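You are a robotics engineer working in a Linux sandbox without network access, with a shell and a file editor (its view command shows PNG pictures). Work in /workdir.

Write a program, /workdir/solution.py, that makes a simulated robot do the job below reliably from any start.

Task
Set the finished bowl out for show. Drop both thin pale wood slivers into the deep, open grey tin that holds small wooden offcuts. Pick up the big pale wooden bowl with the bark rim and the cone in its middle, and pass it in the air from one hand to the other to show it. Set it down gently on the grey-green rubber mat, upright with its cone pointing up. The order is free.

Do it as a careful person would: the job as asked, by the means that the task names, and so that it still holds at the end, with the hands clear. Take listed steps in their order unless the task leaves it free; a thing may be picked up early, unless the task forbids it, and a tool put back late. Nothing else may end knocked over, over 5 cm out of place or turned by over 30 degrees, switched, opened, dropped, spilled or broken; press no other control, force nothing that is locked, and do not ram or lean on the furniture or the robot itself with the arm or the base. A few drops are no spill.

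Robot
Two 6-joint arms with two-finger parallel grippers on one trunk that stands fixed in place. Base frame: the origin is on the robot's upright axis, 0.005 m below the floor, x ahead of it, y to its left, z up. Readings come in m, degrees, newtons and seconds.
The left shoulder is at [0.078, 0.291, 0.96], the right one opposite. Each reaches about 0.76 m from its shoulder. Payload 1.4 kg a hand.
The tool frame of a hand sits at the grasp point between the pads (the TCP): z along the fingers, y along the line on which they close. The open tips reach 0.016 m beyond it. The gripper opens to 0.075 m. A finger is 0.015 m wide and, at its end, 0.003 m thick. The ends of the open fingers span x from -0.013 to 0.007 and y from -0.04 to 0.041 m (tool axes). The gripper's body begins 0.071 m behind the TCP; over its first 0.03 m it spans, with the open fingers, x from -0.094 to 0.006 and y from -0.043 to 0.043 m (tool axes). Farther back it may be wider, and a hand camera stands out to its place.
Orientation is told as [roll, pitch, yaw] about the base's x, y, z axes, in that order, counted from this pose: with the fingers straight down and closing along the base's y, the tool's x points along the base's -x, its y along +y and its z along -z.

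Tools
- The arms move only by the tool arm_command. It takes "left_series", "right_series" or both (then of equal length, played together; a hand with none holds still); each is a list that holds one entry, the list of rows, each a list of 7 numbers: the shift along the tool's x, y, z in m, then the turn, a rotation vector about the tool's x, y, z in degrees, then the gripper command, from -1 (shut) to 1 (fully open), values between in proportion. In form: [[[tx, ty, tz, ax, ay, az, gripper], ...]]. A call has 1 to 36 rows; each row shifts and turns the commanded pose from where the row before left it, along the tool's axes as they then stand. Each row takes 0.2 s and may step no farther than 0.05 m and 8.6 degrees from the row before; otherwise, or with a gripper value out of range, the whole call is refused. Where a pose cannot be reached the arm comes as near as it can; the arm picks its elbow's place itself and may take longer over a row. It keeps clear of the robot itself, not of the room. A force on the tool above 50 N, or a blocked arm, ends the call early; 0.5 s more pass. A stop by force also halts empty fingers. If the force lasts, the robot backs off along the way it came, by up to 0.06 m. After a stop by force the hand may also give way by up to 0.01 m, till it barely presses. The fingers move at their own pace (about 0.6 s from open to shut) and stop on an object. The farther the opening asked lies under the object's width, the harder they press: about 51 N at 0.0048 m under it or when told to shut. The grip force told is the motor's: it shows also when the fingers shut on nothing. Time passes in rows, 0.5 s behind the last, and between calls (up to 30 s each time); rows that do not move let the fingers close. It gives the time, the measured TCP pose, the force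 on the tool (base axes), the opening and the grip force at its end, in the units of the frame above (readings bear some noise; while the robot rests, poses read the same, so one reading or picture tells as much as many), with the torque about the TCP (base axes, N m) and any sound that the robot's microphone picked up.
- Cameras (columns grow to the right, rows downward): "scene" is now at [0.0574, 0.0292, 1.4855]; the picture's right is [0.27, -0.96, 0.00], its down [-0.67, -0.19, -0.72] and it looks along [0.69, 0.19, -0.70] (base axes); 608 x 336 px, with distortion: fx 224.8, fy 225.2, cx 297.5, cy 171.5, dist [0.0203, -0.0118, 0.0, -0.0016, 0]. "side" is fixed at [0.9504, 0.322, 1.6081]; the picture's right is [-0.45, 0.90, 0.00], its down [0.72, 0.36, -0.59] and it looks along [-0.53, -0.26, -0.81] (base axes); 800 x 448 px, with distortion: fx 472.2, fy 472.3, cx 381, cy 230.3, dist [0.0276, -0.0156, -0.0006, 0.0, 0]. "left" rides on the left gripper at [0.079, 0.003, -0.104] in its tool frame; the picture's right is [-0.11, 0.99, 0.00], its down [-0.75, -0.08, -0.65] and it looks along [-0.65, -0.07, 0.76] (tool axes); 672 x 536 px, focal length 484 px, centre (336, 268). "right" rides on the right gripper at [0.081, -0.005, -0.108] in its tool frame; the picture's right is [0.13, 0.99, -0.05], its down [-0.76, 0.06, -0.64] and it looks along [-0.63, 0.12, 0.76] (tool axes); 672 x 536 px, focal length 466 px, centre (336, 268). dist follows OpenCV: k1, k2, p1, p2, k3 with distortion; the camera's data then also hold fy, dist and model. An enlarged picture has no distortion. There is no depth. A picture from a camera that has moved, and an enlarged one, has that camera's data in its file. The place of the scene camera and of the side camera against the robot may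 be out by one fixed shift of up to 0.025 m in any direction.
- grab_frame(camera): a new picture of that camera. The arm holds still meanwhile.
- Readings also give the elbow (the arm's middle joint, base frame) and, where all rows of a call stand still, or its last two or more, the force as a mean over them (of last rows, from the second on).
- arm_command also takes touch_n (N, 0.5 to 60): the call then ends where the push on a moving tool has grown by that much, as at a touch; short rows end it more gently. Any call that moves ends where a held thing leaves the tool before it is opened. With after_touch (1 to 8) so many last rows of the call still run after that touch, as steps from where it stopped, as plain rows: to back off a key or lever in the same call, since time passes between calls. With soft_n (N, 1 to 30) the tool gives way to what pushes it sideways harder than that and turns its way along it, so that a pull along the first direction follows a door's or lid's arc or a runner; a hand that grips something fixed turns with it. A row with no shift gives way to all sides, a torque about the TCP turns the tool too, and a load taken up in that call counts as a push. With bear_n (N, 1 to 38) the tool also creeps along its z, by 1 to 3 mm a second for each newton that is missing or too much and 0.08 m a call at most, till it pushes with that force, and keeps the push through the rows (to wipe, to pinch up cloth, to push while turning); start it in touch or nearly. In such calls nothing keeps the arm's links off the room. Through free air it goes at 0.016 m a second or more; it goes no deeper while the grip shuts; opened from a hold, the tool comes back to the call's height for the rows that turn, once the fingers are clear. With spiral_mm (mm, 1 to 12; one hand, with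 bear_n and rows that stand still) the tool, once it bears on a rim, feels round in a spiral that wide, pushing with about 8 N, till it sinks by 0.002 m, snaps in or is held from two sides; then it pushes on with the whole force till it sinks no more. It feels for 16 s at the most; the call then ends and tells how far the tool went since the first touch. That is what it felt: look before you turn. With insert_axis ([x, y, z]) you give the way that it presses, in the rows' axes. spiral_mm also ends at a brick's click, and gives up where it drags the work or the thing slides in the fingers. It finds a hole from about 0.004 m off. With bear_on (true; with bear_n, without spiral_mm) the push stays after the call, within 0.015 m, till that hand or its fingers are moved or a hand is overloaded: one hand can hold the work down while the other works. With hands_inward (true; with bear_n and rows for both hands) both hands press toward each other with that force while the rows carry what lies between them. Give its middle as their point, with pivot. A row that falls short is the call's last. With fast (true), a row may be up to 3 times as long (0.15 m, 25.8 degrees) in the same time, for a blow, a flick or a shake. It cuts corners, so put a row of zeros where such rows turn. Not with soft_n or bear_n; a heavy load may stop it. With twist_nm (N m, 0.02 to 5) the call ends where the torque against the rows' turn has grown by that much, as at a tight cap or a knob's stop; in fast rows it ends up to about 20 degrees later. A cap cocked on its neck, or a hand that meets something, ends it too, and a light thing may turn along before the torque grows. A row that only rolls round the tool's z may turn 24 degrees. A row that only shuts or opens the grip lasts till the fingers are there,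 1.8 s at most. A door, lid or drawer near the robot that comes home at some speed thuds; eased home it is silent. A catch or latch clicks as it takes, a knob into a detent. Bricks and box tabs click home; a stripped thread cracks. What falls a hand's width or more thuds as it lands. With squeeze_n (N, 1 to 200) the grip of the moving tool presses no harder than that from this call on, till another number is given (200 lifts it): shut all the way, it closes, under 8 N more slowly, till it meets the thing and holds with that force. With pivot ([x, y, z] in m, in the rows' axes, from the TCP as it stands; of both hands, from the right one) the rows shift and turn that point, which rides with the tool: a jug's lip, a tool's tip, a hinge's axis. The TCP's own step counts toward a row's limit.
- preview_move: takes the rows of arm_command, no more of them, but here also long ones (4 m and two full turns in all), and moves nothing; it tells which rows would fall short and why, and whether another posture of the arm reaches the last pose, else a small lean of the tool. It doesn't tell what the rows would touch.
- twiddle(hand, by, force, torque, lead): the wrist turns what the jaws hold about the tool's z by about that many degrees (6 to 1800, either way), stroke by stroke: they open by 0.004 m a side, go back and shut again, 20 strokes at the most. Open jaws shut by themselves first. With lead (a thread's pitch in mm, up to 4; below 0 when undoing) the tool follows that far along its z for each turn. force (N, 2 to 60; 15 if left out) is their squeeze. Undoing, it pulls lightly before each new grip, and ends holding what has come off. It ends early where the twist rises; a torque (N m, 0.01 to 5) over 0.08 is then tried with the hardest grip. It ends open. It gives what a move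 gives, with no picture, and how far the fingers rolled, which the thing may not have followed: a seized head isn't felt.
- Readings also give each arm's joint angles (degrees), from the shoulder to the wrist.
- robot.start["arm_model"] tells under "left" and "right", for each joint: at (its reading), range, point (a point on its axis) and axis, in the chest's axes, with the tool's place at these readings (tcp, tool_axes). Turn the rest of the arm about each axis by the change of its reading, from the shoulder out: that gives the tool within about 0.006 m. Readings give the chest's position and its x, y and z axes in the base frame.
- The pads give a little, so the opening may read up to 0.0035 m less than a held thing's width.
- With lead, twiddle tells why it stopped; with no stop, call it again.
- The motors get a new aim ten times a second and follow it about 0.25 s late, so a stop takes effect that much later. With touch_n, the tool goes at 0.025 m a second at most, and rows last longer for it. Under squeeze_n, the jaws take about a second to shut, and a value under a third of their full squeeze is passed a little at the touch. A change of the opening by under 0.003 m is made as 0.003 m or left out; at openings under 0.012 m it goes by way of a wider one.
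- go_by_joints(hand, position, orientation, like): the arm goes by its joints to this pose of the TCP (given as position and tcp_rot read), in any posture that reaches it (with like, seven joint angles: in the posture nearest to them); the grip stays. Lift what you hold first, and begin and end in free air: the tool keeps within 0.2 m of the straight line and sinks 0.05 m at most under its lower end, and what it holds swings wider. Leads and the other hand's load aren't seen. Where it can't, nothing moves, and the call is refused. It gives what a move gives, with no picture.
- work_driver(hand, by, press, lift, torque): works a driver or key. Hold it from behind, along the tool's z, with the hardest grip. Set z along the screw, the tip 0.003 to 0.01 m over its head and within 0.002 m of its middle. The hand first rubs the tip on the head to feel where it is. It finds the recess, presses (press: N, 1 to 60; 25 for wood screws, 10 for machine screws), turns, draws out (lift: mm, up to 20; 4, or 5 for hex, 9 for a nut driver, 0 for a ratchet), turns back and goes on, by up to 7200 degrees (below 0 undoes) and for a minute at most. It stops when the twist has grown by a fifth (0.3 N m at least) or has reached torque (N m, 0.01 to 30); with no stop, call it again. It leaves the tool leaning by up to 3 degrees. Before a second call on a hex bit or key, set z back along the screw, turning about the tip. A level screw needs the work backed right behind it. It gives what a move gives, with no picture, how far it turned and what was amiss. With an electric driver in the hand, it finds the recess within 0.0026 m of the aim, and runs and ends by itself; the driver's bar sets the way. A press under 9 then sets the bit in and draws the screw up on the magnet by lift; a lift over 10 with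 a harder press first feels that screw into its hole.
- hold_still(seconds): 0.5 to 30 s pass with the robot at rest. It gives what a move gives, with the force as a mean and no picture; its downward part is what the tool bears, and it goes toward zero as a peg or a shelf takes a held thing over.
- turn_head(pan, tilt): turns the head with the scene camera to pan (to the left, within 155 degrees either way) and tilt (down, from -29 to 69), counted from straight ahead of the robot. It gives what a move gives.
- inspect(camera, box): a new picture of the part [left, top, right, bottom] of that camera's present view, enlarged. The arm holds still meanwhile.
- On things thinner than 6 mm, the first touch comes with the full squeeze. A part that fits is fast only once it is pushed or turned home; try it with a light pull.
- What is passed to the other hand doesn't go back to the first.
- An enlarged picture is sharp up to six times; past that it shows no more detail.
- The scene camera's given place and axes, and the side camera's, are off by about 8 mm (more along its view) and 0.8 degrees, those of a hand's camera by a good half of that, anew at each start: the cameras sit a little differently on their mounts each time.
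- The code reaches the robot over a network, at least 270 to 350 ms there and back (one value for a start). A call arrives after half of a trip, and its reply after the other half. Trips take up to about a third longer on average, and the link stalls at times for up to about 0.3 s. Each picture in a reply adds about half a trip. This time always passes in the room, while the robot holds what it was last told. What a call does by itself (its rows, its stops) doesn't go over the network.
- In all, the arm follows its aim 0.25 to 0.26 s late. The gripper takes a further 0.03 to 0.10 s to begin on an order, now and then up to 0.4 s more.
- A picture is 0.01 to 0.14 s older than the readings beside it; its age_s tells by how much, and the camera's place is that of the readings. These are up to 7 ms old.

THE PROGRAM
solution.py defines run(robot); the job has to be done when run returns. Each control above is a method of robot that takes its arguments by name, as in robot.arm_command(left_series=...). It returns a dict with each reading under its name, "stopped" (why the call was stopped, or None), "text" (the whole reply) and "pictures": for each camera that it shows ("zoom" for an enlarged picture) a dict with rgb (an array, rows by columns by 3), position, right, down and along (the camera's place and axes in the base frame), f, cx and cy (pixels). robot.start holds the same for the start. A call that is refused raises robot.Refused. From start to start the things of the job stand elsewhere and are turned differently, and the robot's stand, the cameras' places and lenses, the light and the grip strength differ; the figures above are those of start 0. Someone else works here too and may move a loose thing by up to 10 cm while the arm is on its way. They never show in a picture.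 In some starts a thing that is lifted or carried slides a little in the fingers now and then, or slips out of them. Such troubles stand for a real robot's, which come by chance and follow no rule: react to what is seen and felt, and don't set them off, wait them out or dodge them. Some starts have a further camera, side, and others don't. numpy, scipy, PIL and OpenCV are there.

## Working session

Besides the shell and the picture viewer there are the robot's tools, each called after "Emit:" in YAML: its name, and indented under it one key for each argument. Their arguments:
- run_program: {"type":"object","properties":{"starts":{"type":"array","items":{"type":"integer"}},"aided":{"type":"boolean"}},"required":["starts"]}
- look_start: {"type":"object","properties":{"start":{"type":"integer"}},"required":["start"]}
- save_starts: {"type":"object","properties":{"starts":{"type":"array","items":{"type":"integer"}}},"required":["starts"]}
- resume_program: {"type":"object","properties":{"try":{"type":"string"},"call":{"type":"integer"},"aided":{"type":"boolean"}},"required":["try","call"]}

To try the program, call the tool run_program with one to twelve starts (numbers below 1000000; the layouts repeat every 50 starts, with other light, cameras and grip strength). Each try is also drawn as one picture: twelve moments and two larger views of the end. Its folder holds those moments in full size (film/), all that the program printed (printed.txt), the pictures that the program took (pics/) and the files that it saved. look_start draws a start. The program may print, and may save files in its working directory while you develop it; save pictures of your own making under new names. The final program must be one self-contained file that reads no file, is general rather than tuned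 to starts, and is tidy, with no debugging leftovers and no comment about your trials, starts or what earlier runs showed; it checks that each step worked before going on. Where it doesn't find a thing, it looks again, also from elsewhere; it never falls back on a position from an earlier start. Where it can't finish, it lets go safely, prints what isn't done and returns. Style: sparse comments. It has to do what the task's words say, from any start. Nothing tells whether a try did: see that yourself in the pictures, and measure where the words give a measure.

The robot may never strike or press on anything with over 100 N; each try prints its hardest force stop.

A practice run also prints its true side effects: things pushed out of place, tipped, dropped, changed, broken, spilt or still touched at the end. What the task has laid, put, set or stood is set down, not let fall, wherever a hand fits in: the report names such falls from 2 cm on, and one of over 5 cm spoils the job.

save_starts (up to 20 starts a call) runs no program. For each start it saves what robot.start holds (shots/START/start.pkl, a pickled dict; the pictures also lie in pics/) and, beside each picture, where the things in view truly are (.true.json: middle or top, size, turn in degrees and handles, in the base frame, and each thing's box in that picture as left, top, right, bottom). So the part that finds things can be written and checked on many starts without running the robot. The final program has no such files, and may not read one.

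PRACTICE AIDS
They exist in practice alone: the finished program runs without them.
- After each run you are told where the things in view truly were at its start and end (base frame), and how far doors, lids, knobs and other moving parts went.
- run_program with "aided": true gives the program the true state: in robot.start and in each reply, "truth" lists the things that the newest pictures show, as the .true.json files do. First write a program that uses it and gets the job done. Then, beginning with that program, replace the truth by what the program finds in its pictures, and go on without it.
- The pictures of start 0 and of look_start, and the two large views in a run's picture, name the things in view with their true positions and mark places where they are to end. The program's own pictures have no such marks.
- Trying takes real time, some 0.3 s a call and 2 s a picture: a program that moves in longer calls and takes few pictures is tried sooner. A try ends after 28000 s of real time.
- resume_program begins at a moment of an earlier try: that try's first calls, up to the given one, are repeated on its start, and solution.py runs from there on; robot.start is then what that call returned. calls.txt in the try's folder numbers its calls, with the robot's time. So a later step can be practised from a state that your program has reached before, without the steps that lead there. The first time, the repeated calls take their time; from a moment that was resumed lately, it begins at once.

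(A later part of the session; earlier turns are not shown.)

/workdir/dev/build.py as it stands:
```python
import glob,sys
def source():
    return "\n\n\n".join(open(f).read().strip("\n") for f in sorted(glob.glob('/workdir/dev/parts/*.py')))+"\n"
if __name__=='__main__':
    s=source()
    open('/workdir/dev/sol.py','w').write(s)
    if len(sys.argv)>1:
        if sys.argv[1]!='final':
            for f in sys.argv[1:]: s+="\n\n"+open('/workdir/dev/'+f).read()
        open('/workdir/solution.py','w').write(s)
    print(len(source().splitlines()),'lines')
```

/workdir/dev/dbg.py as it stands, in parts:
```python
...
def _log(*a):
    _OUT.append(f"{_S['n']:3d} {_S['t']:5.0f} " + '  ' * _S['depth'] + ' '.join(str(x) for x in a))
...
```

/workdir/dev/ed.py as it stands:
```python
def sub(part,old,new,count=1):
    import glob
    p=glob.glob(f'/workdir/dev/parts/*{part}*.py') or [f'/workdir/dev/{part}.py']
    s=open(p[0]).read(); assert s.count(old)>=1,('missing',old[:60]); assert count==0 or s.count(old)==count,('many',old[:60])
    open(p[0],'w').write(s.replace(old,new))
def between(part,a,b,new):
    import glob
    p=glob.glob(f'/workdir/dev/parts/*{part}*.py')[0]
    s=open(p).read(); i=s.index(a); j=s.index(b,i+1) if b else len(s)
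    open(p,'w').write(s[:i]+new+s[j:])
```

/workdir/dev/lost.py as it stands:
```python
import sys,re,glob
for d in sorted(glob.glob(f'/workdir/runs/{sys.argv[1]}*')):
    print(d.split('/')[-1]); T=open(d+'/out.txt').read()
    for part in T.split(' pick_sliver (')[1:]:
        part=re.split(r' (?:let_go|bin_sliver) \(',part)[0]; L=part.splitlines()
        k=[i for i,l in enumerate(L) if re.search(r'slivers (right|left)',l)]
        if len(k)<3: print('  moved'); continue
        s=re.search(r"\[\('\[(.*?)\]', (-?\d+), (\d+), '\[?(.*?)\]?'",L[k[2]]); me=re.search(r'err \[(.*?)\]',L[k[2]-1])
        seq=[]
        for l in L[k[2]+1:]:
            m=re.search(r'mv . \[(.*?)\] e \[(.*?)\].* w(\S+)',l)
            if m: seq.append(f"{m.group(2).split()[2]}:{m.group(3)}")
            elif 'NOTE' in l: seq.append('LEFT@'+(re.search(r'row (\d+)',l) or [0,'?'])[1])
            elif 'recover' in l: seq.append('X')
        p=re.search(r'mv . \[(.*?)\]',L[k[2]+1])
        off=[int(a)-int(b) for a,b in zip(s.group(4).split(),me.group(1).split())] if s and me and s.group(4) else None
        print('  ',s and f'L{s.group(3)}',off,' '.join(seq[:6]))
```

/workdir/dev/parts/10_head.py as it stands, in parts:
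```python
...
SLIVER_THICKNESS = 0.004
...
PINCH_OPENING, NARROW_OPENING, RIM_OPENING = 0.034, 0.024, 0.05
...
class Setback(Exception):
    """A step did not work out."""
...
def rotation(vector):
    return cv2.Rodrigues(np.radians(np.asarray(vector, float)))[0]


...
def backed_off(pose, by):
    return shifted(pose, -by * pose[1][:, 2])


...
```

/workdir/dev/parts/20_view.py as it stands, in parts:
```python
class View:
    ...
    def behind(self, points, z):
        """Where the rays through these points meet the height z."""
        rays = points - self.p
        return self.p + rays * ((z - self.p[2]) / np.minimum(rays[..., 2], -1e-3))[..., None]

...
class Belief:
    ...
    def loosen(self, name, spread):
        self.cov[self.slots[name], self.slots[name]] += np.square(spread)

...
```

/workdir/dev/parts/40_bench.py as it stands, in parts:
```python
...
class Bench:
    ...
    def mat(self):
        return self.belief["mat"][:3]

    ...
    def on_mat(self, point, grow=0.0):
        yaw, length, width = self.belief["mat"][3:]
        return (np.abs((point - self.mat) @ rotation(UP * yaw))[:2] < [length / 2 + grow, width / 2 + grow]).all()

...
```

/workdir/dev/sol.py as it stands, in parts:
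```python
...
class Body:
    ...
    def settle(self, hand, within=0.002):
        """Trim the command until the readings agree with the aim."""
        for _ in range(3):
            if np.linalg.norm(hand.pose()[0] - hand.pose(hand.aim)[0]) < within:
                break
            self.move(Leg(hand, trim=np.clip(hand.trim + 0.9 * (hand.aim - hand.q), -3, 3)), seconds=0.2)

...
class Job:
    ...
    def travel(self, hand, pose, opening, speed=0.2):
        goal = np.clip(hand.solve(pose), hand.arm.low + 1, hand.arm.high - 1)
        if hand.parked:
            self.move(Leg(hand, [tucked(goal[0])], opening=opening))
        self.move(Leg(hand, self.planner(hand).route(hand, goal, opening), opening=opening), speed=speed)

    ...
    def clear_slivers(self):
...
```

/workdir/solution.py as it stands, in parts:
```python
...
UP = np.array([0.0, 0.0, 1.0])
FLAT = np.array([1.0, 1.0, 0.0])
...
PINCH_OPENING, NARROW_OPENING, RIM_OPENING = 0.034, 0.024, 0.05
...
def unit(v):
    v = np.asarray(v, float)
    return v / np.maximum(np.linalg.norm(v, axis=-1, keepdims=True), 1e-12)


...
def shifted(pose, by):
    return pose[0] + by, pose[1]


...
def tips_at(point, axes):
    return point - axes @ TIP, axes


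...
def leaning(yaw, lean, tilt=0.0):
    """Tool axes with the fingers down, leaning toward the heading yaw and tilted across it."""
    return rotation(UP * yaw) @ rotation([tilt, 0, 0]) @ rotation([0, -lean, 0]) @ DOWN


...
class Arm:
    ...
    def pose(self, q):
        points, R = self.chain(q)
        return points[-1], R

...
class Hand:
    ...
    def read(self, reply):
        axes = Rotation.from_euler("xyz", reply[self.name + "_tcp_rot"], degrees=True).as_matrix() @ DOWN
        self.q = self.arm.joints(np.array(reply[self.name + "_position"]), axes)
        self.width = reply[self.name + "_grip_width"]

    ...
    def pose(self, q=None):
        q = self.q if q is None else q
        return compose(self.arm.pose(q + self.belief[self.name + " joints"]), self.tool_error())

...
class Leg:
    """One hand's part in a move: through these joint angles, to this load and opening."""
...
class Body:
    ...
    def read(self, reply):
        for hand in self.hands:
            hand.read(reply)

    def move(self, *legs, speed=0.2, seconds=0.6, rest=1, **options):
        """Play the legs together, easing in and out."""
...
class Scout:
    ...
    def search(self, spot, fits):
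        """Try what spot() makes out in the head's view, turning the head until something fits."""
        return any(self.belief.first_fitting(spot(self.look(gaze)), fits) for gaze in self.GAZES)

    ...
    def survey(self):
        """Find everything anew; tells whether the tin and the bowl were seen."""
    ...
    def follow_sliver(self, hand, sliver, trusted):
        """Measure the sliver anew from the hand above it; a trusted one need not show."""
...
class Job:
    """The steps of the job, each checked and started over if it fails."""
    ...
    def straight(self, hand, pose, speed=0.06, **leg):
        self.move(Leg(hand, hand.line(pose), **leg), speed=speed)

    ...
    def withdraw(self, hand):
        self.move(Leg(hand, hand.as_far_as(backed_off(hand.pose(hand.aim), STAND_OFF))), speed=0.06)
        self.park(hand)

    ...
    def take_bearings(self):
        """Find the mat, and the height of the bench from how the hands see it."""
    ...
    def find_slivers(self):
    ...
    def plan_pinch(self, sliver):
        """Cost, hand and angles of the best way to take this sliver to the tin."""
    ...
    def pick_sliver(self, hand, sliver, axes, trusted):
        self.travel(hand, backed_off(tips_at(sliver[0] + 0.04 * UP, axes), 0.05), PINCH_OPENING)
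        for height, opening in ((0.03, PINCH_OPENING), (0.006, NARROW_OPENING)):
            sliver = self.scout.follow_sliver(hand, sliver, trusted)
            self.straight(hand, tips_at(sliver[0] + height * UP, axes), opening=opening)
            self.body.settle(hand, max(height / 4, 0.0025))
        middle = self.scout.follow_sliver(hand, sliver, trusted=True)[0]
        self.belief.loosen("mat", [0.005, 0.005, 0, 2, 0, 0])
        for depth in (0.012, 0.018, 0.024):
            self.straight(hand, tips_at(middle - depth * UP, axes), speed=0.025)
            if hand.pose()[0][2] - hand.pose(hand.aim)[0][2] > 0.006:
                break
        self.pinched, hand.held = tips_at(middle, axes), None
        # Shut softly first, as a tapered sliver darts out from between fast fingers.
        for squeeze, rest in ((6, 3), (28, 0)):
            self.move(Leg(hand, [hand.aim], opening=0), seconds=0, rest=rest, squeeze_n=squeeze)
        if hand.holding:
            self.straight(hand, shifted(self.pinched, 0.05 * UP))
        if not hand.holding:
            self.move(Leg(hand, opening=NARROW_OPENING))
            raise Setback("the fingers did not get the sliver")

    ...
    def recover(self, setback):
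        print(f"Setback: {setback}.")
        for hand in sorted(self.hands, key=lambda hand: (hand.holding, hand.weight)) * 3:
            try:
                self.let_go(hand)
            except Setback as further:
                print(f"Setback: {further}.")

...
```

```bash
cd /workdir/dev && python - <<'E'
import re,glob,numpy as np
rows=[]
for d in sum([glob.glob(f'/workdir/runs/0{r}_*') for r in (19,20,25,29,30)],[]):
    T=open(d+'/out.txt').read()
    for part in T.split(' pick_sliver (')[1:]:
        part=re.split(r' (?:let_go|bin_sliver) \(',part)[0]; L=part.splitlines()
        k=[i for i,l in enumerate(L) if re.search(r'slivers (right|left)',l)]
        if len(k)<3: continue
        me=re.search(r'err \[(.*?)\]',L[k[2]-1]); p=re.search(r'mv . \[(.*?)\]',L[k[2]+1])
        if not me or not p: continue
        p=np.array(p.group(1).split(),float)
        S=[(np.linalg.norm(np.array(a.split(),float)[:2]-p[:2]),int(c),e) for a,b,c,e in re.findall(r"\('\[(.*?)\]', (-?\d+), (\d+), '\[(.*?)\]'",L[k[2]])]
        if not S: continue
        _,ln,e=min(S); off=np.array(e.split(),float)-np.array(me.group(1).split(),float)
        ez=[float(m.split()[2]) for m in re.findall(r' e \[(.*?)\]','\n'.join(L[k[2]:])) ]
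        rows.append([ln,*off,max(ez)])
r=np.array(rows)
for nm,s in (('short',r[:,0]<42),('long',r[:,0]>=42)): print(nm,s.sum(),'median',np.median(r[s],0),'p10',np.percentile(r[s],10,0),'p90',np.percentile(r[s],90,0))
E
cat > exp.py <<'E'
_V = dict(A=(0, 0), B=(0.004, 0), C=(0.004, 1))
_SQ = [None]
def _run(robot):
    job = Job(robot); job.take_bearings(); out = {k: [] for k in _V}; home = None
    for k in list(_V) * 4:
        _SQ[0] = _V[k]; _log('variant', k)
        job.scout.survey(); found = job.find_slivers()
        sliver = min(found[:2], key=lambda s: s[2]); cost, hand, angles = job.plan_pinch(sliver)
        if home is None: home = (sliver[0] - job.bench.mat) * FLAT
        try:
            job.pick_sliver(hand, sliver, leaning(*angles), False)
            w = f"{hand.width*1000:.1f}"
            job.pinched = shifted(job.pinched, (job.bench.mat + home - job.pinched[0]) * FLAT)
            job.straight(hand, shifted(job.pinched, 0.04 * UP), speed=0.12); job.straight(hand, shifted(job.pinched, -0.002 * UP))
            job.move(Leg(hand, opening=NARROW_OPENING)); job.withdraw(hand); out[k].append(w)
        except Setback as e:
            out[k].append('moved' if 'longer' in str(e) else f"LOST@{_S['n']}")
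            with contextlib.redirect_stdout(io.StringIO()): job.recover(e)
    print(' | '.join(k + ' ' + ' '.join(v) for k, v in out.items()))
E
python build.py dbg.py exp.py && python - <<'E'
s=open('/workdir/solution.py').read()
a="        middle = self.scout.follow_sliver(hand, sliver, trusted=True)[0]\n"; assert a in s
s=s.replace(a,a+"        middle = middle + _SQ[0][0] * unit(-axes[:, 0] * FLAT)\n")
a="        self.pinched, hand.held = tips_at(middle, axes), None\n"; assert a in s
s=s.replace(a,"        if _SQ[0][1]: self.straight(hand, shifted(hand.pose(hand.aim), UP * (hand.pose()[0][2] - hand.pose(hand.aim)[0][2] - 0.003)))\n"+a)
open('/workdir/solution.py','w').write(s)
E
```

```text
short 48 median [34. -2.  0.  2.  9.] p10 [33. -4. -1.  2.  7.] p90 [39. -1.  1.  3. 11.]
long 45 median [55. -3.  0.  2.  9.] p10 [52.  -4.  -1.   2.   8.4] p90 [62.2 -2.   1.   3.  10. ]
1695 lines
```

Emit:
run_program:
  starts: [45,113,63,245,46]
  aided: true

```text
start 45: the program ran to its end; ended at 657 s after 326 calls; force stops 0; side effects: bowl mat was pushed out of place; picture: runs/032_start45/film.png
truly, at the start (base frame, m): wood sliver middle [0.455, 0.151, 0.746], turned 0.0 degrees; scrap tin middle [0.497, -0.194, 0.765], turned -78.0 degrees; wood sliver middle [0.453, 0.067, 0.746], turned 0.0 degrees; volcano bowl middle [0.435, 0.393, 0.796], turned 96.0 degrees; rubber mat top [0.482, 0.113, 0.744], turned -2.0 degrees; rubber mat middle [0.482, 0.113, 0.742], turned 0.0 degrees; parted off stub middle [0.478, -0.188, 0.756], turned -78.0 degrees; parted off stub middle [0.51, -0.181, 0.755], turned -78.0 degrees; parted off stub middle [0.501, -0.212, 0.753], turned -78.0 degrees; lid middle [0.385, 0.689, 0.957], turned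 -7.0 degrees; lid middle [0.46, -0.405, 0.894], turned -121.0 degrees; deionised water bottle middle [0.385, 0.689, 0.852], turned -7.0 degrees; glue bottle middle [0.723, 0.3, 0.821], turned 14.0 degrees; penetrating oil can middle [0.46, -0.405, 0.821], turned -121.0 degrees; top drawer middle [0.53, 0.449, 0.618], slid to 0.0 (shut 0.0, open 0.336)
truly, at the end (base frame, m): wood sliver middle [0.496, 0.199, 0.746], turned -7.0 degrees; scrap tin middle [0.497, -0.194, 0.765], turned -78.0 degrees; wood sliver middle [0.493, 0.123, 0.746], turned 52.0 degrees; volcano bowl middle [0.435, 0.393, 0.796], turned 96.0 degrees; rubber mat top [0.524, 0.167, 0.744], turned -9.0 degrees; lid middle [0.385, 0.689, 0.957], turned -7.0 degrees; lid middle [0.46, -0.405, 0.894], turned -121.0 degrees; deionised water bottle middle [0.385, 0.689, 0.852], turned -7.0 degrees; penetrating oil can middle [0.46, -0.405, 0.821], turned -121.0 degrees
truly, parts that move: top drawer slides from 0 (shut) to 336 (open) mm: 0 at the start, 0 to 0 on the way, 0 at the end; bench cupboard door turns from 0 (shut) to 100 (open) degrees: 0 at the start, 0 to 0 on the way, 0 at the end; second drawer slides from 0 (shut) to 336 (open) mm: 0 at the start, 0 to 0 on the way, 0 at the end
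A 5.5 LOST@109 LOST@190 6.5 | B 7.3 6.5 7.5 7.5 | C 5.7 5.5 5.5 7.5

start 113: the program ran to its end; ended at 612 s after 318 calls; force stops 1, the hardest at 50 N; side effects: bowl mat was pushed out of place; picture: runs/032_start113/film.png
truly, at the start (base frame, m): wood sliver middle [0.423, 0.081, 0.765], turned -1.0 degrees; scrap tin middle [0.513, -0.167, 0.786], turned 13.0 degrees; wood sliver middle [0.418, -0.004, 0.765], turned -1.0 degrees; volcano bowl middle [0.434, 0.342, 0.816], turned -94.0 degrees; rubber mat top [0.449, 0.042, 0.763], turned -3.0 degrees; rubber mat middle [0.449, 0.042, 0.761], turned -1.0 degrees; lid middle [0.4, -0.37, 0.9], turned -19.0 degrees; parted off stub middle [0.5, -0.153, 0.775], turned 13.0 degrees; parted off stub middle [0.508, -0.186, 0.775], turned 13.0 degrees; parted off stub middle [0.532, -0.163, 0.772], turned 13.0 degrees; penetrating oil can middle [0.4, -0.37, 0.833], turned -19.0 degrees
truly, at the end (base frame, m): wood sliver middle [0.466, 0.132, 0.765], turned -3.0 degrees; scrap tin middle [0.513, -0.167, 0.786], turned 13.0 degrees; wood sliver middle [0.488, 0.058, 0.765], turned 24.0 degrees; volcano bowl middle [0.434, 0.342, 0.816], turned -94.0 degrees; rubber mat top [0.504, 0.104, 0.763], turned -4.0 degrees; lid middle [0.4, -0.37, 0.9], turned -19.0 degrees; lid middle [0.392, 0.703, 0.975], turned -116.0 degrees; penetrating oil can middle [0.4, -0.37, 0.833], turned -19.0 degrees; deionised water bottle middle [0.392, 0.703, 0.87], turned -116.0 degrees
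truly, parts that move: bench cupboard door turns from 0 (shut) to 100 (open) degrees: 0 at the start, 0 to 0 on the way, 0 at the end
A 6.2 5.9 7.3 LOST@267 | B 7.8 5.7 7.6 7.6 | C 7.3 7.6 7.8 LOST@316

start 63: the program ran to its end; ended at 625 s after 331 calls; force stops 0; side effects: bowl mat was pushed out of place; picture: runs/032_start63/film.png
truly, at the start (base frame, m): wood sliver middle [0.423, 0.081, 0.765], turned -1.0 degrees; scrap tin middle [0.513, -0.167, 0.786], turned 13.0 degrees; wood sliver middle [0.418, -0.004, 0.765], turned -1.0 degrees; volcano bowl middle [0.434, 0.342, 0.816], turned -94.0 degrees; rubber mat top [0.449, 0.042, 0.763], turned -3.0 degrees; rubber mat middle [0.449, 0.042, 0.761], turned -1.0 degrees; lid middle [0.4, -0.37, 0.9], turned -19.0 degrees; parted off stub middle [0.5, -0.153, 0.775], turned 13.0 degrees; penetrating oil can middle [0.4, -0.37, 0.833], turned -19.0 degrees; parted off stub middle [0.508, -0.186, 0.775], turned 13.0 degrees; parted off stub middle [0.532, -0.163, 0.772], turned 13.0 degrees
truly, at the end (base frame, m): wood sliver middle [0.444, 0.122, 0.765], turned -3.0 degrees; scrap tin middle [0.513, -0.167, 0.786], turned 13.0 degrees; wood sliver middle [0.445, 0.042, 0.765], turned -9.0 degrees; volcano bowl middle [0.434, 0.342, 0.816], turned -94.0 degrees; rubber mat top [0.473, 0.095, 0.763], turned -5.0 degrees; lid middle [0.4, -0.37, 0.9], turned -19.0 degrees; lid middle [0.392, 0.703, 0.975], turned -116.0 degrees; penetrating oil can middle [0.4, -0.37, 0.833], turned -19.0 degrees; deionised water bottle middle [0.392, 0.703, 0.87], turned -116.0 degrees
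truly, parts that move: bench cupboard door turns from 0 (shut) to 100 (open) degrees: 0 at the start, 0 to 0 on the way, 0 at the end
A 7.6 7.6 7.6 7.6 | B 7.6 7.6 7.6 7.6 | C 7.6 7.6 7.8 7.6

start 245: the program ran to its end; ended at 599 s after 316 calls; force stops 0; side effects: bowl mat was pushed out of place; picture: runs/032_start245/film.png
truly, at the start (base frame, m): wood sliver middle [0.455, 0.151, 0.746], turned 0.0 degrees; scrap tin middle [0.497, -0.194, 0.765], turned -78.0 degrees; wood sliver middle [0.453, 0.067, 0.746], turned 0.0 degrees; volcano bowl middle [0.435, 0.393, 0.796], turned 96.0 degrees; rubber mat top [0.482, 0.113, 0.744], turned -2.0 degrees; rubber mat middle [0.482, 0.113, 0.742], turned 0.0 degrees; lid middle [0.46, -0.405, 0.894], turned -121.0 degrees; penetrating oil can middle [0.46, -0.405, 0.821], turned -121.0 degrees; glue bottle middle [0.723, 0.3, 0.821], turned 14.0 degrees
truly, at the end (base frame, m): wood sliver middle [0.497, 0.197, 0.746], turned 5.0 degrees; scrap tin middle [0.497, -0.194, 0.765], turned -78.0 degrees; wood sliver middle [0.502, 0.131, 0.746], turned 31.0 degrees; volcano bowl middle [0.435, 0.393, 0.796], turned 96.0 degrees; rubber mat top [0.534, 0.17, 0.744], turned 5.0 degrees; lid middle [0.385, 0.689, 0.957], turned -7.0 degrees; lid middle [0.46, -0.405, 0.894], turned -121.0 degrees; deionised water bottle middle [0.385, 0.689, 0.852], turned -7.0 degrees; penetrating oil can middle [0.46, -0.405, 0.821], turned -121.0 degrees
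truly, parts that move: top drawer slides from 0 (shut) to 336 (open) mm: 0 at the start, 0 to 0 on the way, 0 at the end; bench cupboard door turns from 0 (shut) to 100 (open) degrees: 0 at the start, 0 to 0 on the way, 0 at the end; second drawer slides from 0 (shut) to 336 (open) mm: 0 at the start, 0 to 0 on the way, 0 at the end
A moved 7.3 7.3 7.3 | B 7.3 7.4 7.3 LOST@284 | C LOST@72 LOST@153 5.4 7.2

start 46: the program ran to its end; ended at 624 s after 320 calls; force stops 0; side effects: bowl mat was pushed out of place; picture: runs/032_start46/film.png
truly, at the start (base frame, m): wood sliver middle [0.429, 0.121, 0.838], turned 1.0 degrees; scrap tin middle [0.525, -0.255, 0.862], turned 137.0 degrees; wood sliver middle [0.427, 0.027, 0.838], turned 1.0 degrees; volcano bowl middle [0.515, 0.373, 0.893], turned -176.0 degrees; rubber mat top [0.459, 0.078, 0.836], turned -1.0 degrees; parted off stub middle [0.52, -0.277, 0.847], turned 137.0 degrees; parted off stub middle [0.508, -0.239, 0.846], turned 137.0 degrees; parted off stub middle [0.546, -0.248, 0.849], turned 137.0 degrees; rubber mat middle [0.459, 0.078, 0.833], turned 1.0 degrees; felt wax applicator middle [0.659, -0.248, 0.853], turned 16.0 degrees; oil applicator middle [0.652, -0.154, 0.853], turned 32.0 degrees; mount board show card middle [0.728, -0.384, 0.831], turned -83.0 degrees; top drawer middle [0.513, 0.506, 0.697], slid to 0.0 (shut 0.0, open 0.372); rubber stamp middle [0.839, -0.354, 0.871], turned -85.0 degrees
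truly, at the end (base frame, m): wood sliver middle [0.444, 0.16, 0.838], turned 0.0 degrees; scrap tin middle [0.525, -0.255, 0.862], turned 137.0 degrees; wood sliver middle [0.45, 0.073, 0.838], turned -6.0 degrees; volcano bowl middle [0.515, 0.373, 0.893], turned -176.0 degrees; rubber mat top [0.475, 0.127, 0.836], turned -3.0 degrees
truly, parts that move: top drawer slides from 0 (shut) to 372 (open) mm: 0 at the start, 0 to 0 on the way, 0 at the end; bench cupboard door turns from 0 (shut) to 100 (open) degrees: 0 at the start, 0 to 0 on the way, 0 at the end
A 9.3 9.3 9.3 9.3 | B 9.3 9.0 LOST@206 9.3 | C moved 9.3 LOST@233 9.3
```

```bash
cd /workdir/dev && python build.py final
```

```text
1695 lines
```

```bash
cd /workdir/dev && sed -i 's/elif .NOTE. in l:/elif "NOTE" in l and "stopped" in l:/' lost.py && python lost.py 032 | grep -E "^0|X|:[56]\.[0-9]/" | cut -c1-100; grep -h "NOTE" ../runs/03[12]_start113/out.txt | sed 's/  */ /g' | cut -d' ' -f4- | cut -c1-170 | sort | uniq -c | sort -rn | head -8; grep -h -B4 -A2 "force" ../runs/032_start113/out.txt | sed 's/  */ /g' | cut -c1-200 | head -12
```

```text
032_start113
   L33 [-2, 2, 2] 6:23.8/0 6:7.6/10 7:6.2/42 -10:6.2/42 2:6.2/42 5:6.2/42
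   L32 [-2, 1, 2] 7:24.3/0 8:5.9/30 8:5.9/31 -11:5.9/31 -1:5.9/31 5:5.9/31
   L33 [-2, 1, 2] 7:23.2/0 7:7.8/10 7:5.7/24 -12:5.7/24 -6:5.7/24 6:5.7/24
   L38 [5, 0, 2] 7:23.8/0 7:7.6/7 LEFT@2 X
   L52 [0, 0, 2] 7:25.4/0 3:25.4/0 LEFT@5 X
032_start245
   L33 [-3, -1, 2] 10:24.2/0 3:24.2/0 LEFT@7 X
   L33 [-3, -1, 2] 10:24.4/0 3:24.4/0 4:0.0/1 4:0.0/1 4:23.0/0 X
   L32 [-3, 0, 2] 10:24.2/0 3:24.2/0 4:5.8/7 4:5.4/24 -18:5.4/24 2:5.4/24
   L40 [-11, -4, 2] 10:24.4/0 10:0.0/1 10:0.0/1 10:22.9/0 X
032_start45
   L32 [-2, -1, 2] 10:23.7/0 10:5.7/7 10:5.5/25 -12:5.5/25 1:5.5/25 9:5.5/25
   L32 [-2, -2, 2] 10:24.7/0 3:24.4/1 4:6.0/5 4:5.7/24 -15:5.7/25 2:5.7/25
   L32 [-2, -1, 2] 10:23.7/0 10:0.0/13 10:0.0/14 10:22.6/0 X
   L32 [-2, -1, 2] 10:23.7/0 10:6.5/33 10:6.5/34 -15:6.5/34 -11:6.5/33 7:6.5/33
   L32 [-3, 0, 2] 10:24.4/0 3:24.4/0 3:5.7/7 3:5.5/25 -15:5.5/26 3:5.5/25
   L33 [-2, 0, 2] 10:24.4/0 12:0.0/0 12:0.0/0 10:22.9/0 X
   L32 [-1, -3, 2] 10:23.9/0 3:24.2/0 4:5.7/7 4:5.5/25 -16:5.5/25 -6:5.5/25
   L34 [-9, 2, 2] 10:23.9/0 11:6.5/33 11:6.5/32 -17:6.5/33 -13:6.5/33 6:6.5/33
032_start46
   L40 [-3, 0, 2] 15:23.9/0 14:0.0/11 14:0.0/11 11:22.9/0 X
   L39 [-3, 0, 2] 15:23.9/0 8:23.9/0 8:0.0/0 8:0.0/0 6:22.9/0 X
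032_start63
    149 arm_command {'stops so far': '1, the hardest at 50 N'}
     27 NOTE arm_command {'stops so far': '1, the hardest at 50 N'}
      3 go_by_joints {'stops so far': '1, the hardest at 50 N'}
      2 NOTE go_by_joints {'stops so far': '1, the hardest at 50 N'}
      1 arm_command stopped in row 8 (right hand): the held thing left the tool; the commanded pose is now the measured one
      1 arm_command stopped in row 5 (right hand): the held thing left the tool; the commanded pose is now the measured one
      1 arm_command stopped in row 2 (right hand): the force on the tool passed its limit at 50 N (the readings are from after the stop); the commanded pose is now the measured o
      1 NOTE arm_command stopped in row 5 (right hand): the held thing left the tool; the commanded pose is now the measured one
263 501 fit mat right 1.00 err [-17 -7 3]
263 501 slivers right [('[428 106 770]', 179, 38, '[-12 -7 5]'), ('[431 31 770]', -180, 33, '[-19 -5 5]')]
264 504 mv r [429 31 781] e [1 0 7] [0.1 -0.1 -0.1] q [44 54 70 37 106 42] w23.8/0 F [-0 -1 6] 
265 508 mv r [431 32 781] e [3 1 7] [0.1 -0.3 -0.1] q [44 54 70 37 106 42] w7.6/7 F [-4 -3 4] 
266 509 NOTE arm_command stopped in row 2 (right hand): the force on the tool passed its limit at 50 N (the readings are from after the stop); the commanded pose is now the measured one
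267 510 NOTE go_by_joints {'stops so far': '1, the hardest at 50 N'}
267 510 recover (a move was cut short: stopped in row 2 (right hand): the force on the tool passed its limit at 50 N (the readings are from after the stop); the commanded pose is now the measured one)
267 510 let_go (left)
267 510 let_go (right)
```

```bash
cd /workdir/dev && PYTHONPATH=. python - <<'E'
from ed import sub,between
sub('40_bench','0.001, self.mat[2] + SLIVER_THICKNESS)','0.001, self.mat[2] + SLIVER_THICKNESS / 2)')
sub('40_bench','view.behind(centre, self.height + SLIVER_THICKNESS)','view.behind(centre, self.height + SLIVER_THICKNESS / 2)')
sub('60_planner','middle - 0.01 * UP, 0.05','middle - 0.008 * UP, 0.05')
between('70_job','    def pick_sliver','        # Shut softly first','''    def touch_down(self, hand, point, axes):
        """Lower the fingertips onto this point until they lag behind their aim."""
        for depth in (0.01, 0.016, 0.022):
            self.straight(hand, tips_at(point - depth * UP, axes), speed=0.025)
            if hand.pose()[0][2] - hand.pose(hand.aim)[0][2] > 0.006:
                break

    def rake(self, hand, middle, axes):
        """Drag a sliver away from the mat with the shut fingertips."""
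        outward = unit((middle - self.bench.mat) * FLAT)
        self.move(Leg(hand, opening=0), rest=3)
        self.touch_down(hand, middle + 0.002 * outward + SLIVER_THICKNESS * UP, axes)
        self.straight(hand, shifted(hand.pose(hand.aim), 0.025 * outward), speed=0.02)

    def pick_sliver(self, hand, sliver, axes, trusted):
        self.travel(hand, backed_off(tips_at(sliver[0] + 0.042 * UP, axes), 0.05), PINCH_OPENING)
        for height, opening in ((0.032, PINCH_OPENING), (0.008, NARROW_OPENING)):
            sliver = self.scout.follow_sliver(hand, sliver, trusted)
            self.straight(hand, tips_at(sliver[0] + height * UP, axes), opening=opening)
            self.body.settle(hand, max(height / 4, 0.0025))
        middle = self.scout.follow_sliver(hand, sliver, trusted=True)[0]
        self.belief.loosen("mat", [0.005, 0.005, 0, 2, 0, 0])
        self.pinched, hand.held = tips_at(middle, axes), None
        if self.bench.on_mat(middle, grow=0.017) and not self.bench.on_mat(middle):
            self.rake(hand, middle, axes)
            raise Setback("the sliver lay too near the mat's edge to be pinched")
        self.touch_down(hand, middle, axes)
''')
E
cat > exp.py <<'E'
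def _run(robot):
    job = Job(robot); job.take_bearings()
    for along, out in ((0.04, 0.005), (-0.04, 0.011)):
        job.scout.survey(); found = [s for s in job.find_slivers() if job.bench.on_mat(s[0], -0.005)]
        cost, hand, angles = job.plan_pinch(found[0])
        try:
            job.pick_sliver(hand, found[0], leaning(*angles), False)
            yaw, length, width = job.belief['mat'][3:]
            spot = job.bench.mat + rotation(UP * yaw) @ [along, -width / 2 - out, 0.006]
            pose = tips_at(spot, job.pinched[1])
            job.straight(hand, shifted(pose, 0.03 * UP)); job.straight(hand, pose); job.body.settle(hand)
            job.move(Leg(hand, opening=NARROW_OPENING)); job.withdraw(hand)
        except Setback as e: job.recover(e)
    print('staged'); _log('STAGED'); job.clear_slivers(); print(job.binned, len(job.lying))
E
python build.py dbg.py exp.py
```

```text
1709 lines
```

Emit:
run_program:
  starts: [245,46,41,51]
  aided: true

```text
start 245: the program ran to its end; ended at 242 s after 133 calls; force stops 0; side effects: none; picture: runs/033_start245/film.png
truly, at the start (base frame, m): wood sliver middle [0.455, 0.151, 0.746], turned 0.0 degrees; scrap tin middle [0.497, -0.194, 0.765], turned -78.0 degrees; wood sliver middle [0.453, 0.067, 0.746], turned 0.0 degrees; volcano bowl middle [0.435, 0.393, 0.796], turned 96.0 degrees; rubber mat top [0.482, 0.113, 0.744], turned -2.0 degrees; rubber mat middle [0.482, 0.113, 0.742], turned 0.0 degrees; lid middle [0.46, -0.405, 0.894], turned -121.0 degrees; penetrating oil can middle [0.46, -0.405, 0.821], turned -121.0 degrees; glue bottle middle [0.723, 0.3, 0.821], turned 14.0 degrees
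truly, at the end (base frame, m): wood sliver middle [0.498, -0.199, 0.747], turned 3.0 degrees; scrap tin middle [0.497, -0.194, 0.765], turned -78.0 degrees; wood sliver middle [0.49, -0.199, 0.753], turned 61.0 degrees; volcano bowl middle [0.435, 0.393, 0.796], turned 96.0 degrees; rubber mat top [0.492, 0.131, 0.744], turned -3.0 degrees; lid middle [0.385, 0.689, 0.957], turned -7.0 degrees; lid middle [0.46, -0.405, 0.894], turned -121.0 degrees; deionised water bottle middle [0.385, 0.689, 0.852], turned -7.0 degrees; penetrating oil can middle [0.46, -0.405, 0.821], turned -121.0 degrees
truly, parts that move: top drawer slides from 0 (shut) to 336 (open) mm: 0 at the start, 0 to 0 on the way, 0 at the end; bench cupboard door turns from 0 (shut) to 100 (open) degrees: 0 at the start, 0 to 0 on the way, 0 at the end; second drawer slides from 0 (shut) to 336 (open) mm: 0 at the start, 0 to 0 on the way, 0 at the end
staged
2 0

start 46: the program ran to its end; ended at 293 s after 154 calls; force stops 0; side effects: none; picture: runs/033_start46/film.png
truly, at the start (base frame, m): wood sliver middle [0.429, 0.121, 0.838], turned 1.0 degrees; scrap tin middle [0.525, -0.255, 0.862], turned 137.0 degrees; wood sliver middle [0.427, 0.027, 0.838], turned 1.0 degrees; volcano bowl middle [0.515, 0.373, 0.893], turned -176.0 degrees; rubber mat top [0.459, 0.078, 0.836], turned -1.0 degrees; parted off stub middle [0.52, -0.277, 0.847], turned 137.0 degrees; parted off stub middle [0.508, -0.239, 0.846], turned 137.0 degrees; parted off stub middle [0.546, -0.248, 0.849], turned 137.0 degrees; rubber mat middle [0.459, 0.078, 0.833], turned 1.0 degrees; felt wax applicator middle [0.659, -0.248, 0.853], turned 16.0 degrees; oil applicator middle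 [0.652, -0.154, 0.853], turned 32.0 degrees; mount board show card middle [0.728, -0.384, 0.831], turned -83.0 degrees; top drawer middle [0.513, 0.506, 0.697], slid to 0.0 (shut 0.0, open 0.372); rubber stamp middle [0.839, -0.354, 0.871], turned -85.0 degrees
truly, at the end (base frame, m): wood sliver middle [0.52, -0.256, 0.84], turned 50.0 degrees; scrap tin middle [0.525, -0.255, 0.862], turned 137.0 degrees; wood sliver middle [0.501, -0.257, 0.84], turned 21.0 degrees; volcano bowl middle [0.515, 0.373, 0.893], turned -176.0 degrees; rubber mat top [0.463, 0.091, 0.836], turned -2.0 degrees
truly, parts that move: top drawer slides from 0 (shut) to 372 (open) mm: 0 at the start, 0 to 0 on the way, 0 at the end; bench cupboard door turns from 0 (shut) to 100 (open) degrees: 0 at the start, 0 to 0 on the way, 0 at the end
staged
Setback: the sliver lay too near the mat's edge to be pinched.
2 0

start 41: the program ran to its end; ended at 253 s after 142 calls; force stops 0; side effects: none; picture: runs/033_start41/film.png
truly, at the start (base frame, m): wood sliver middle [0.501, -0.034, 0.781], turned 2.0 degrees; scrap tin middle [0.566, -0.385, 0.802], turned 58.0 degrees; wood sliver middle [0.5, -0.122, 0.781], turned 2.0 degrees; volcano bowl middle [0.532, 0.265, 0.834], turned 92.0 degrees; rubber mat top [0.53, -0.073, 0.78], turned 0.0 degrees; rubber mat middle [0.53, -0.073, 0.777], turned 2.0 degrees; parted off stub middle [0.577, -0.369, 0.79], turned 58.0 degrees; parted off stub middle [0.576, -0.403, 0.793], turned 58.0 degrees
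truly, at the end (base frame, m): wood sliver middle [0.57, -0.381, 0.783], turned -40.0 degrees; scrap tin middle [0.566, -0.385, 0.802], turned 58.0 degrees; wood sliver middle [0.578, -0.386, 0.787], turned -3.0 degrees; volcano bowl middle [0.532, 0.265, 0.834], turned 92.0 degrees; rubber mat top [0.53, -0.073, 0.78], turned 0.0 degrees
truly, parts that move: bench cupboard door turns from 0 (shut) to 100 (open) degrees: 0 at the start, 0 to 0 on the way, 0 at the end
Setback: the sliver no longer lies where it lay.
staged
Setback: the sliver lay too near the mat's edge to be pinched.
2 0

start 51: the program ran to its end; ended at 352 s after 193 calls; force stops 0; side effects: none; picture: runs/033_start51/film.png
truly, at the start (base frame, m): wood sliver middle [0.418, 0.091, 0.748], turned 5.0 degrees; scrap tin middle [0.376, -0.121, 0.768], turned 72.0 degrees; wood sliver middle [0.422, 0.007, 0.748], turned 5.0 degrees; volcano bowl middle [0.448, 0.326, 0.798], turned -177.0 degrees; rubber mat top [0.447, 0.055, 0.746], turned 3.0 degrees; parted off stub middle [0.357, -0.125, 0.757], turned 72.0 degrees; parted off stub middle [0.382, -0.102, 0.755], turned 72.0 degrees; parted off stub middle [0.389, -0.136, 0.757], turned 72.0 degrees; rubber mat middle [0.447, 0.055, 0.743], turned 5.0 degrees; lid middle [0.708, 0.259, 0.828], turned 97.0 degrees; oil applicator middle [0.621, -0.176, 0.76], turned -32.0 degrees; green dye bottle middle [0.708, 0.259, 0.786], turned 97.0 degrees; lid middle [0.762, 0.153, 0.974], turned 131.0 degrees
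truly, at the end (base frame, m): wood sliver middle [0.371, -0.142, 0.75], turned 42.0 degrees; scrap tin middle [0.373, -0.132, 0.768], turned 74.0 degrees; wood sliver middle [0.383, -0.126, 0.746], turned 23.0 degrees; volcano bowl middle [0.448, 0.326, 0.798], turned -177.0 degrees; rubber mat top [0.448, 0.056, 0.746], turned 3.0 degrees
truly, parts that move: bench cupboard door turns from 0 (shut) to 100 (open) degrees: 0 at the start, 0 to 0 on the way, 0 at the end; top drawer slides from 0 (shut) to 336 (open) mm: 0 at the start, 0 to 0 on the way, 0 at the end
staged
Setback: the sliver lay too near the mat's edge to be pinched.
Setback: the sliver lay too near the mat's edge to be pinched.
Setback: the sliver no longer lies where it lay.
2 0
```

```bash
cd /workdir/dev && python build.py final
```

```text
1709 lines
```

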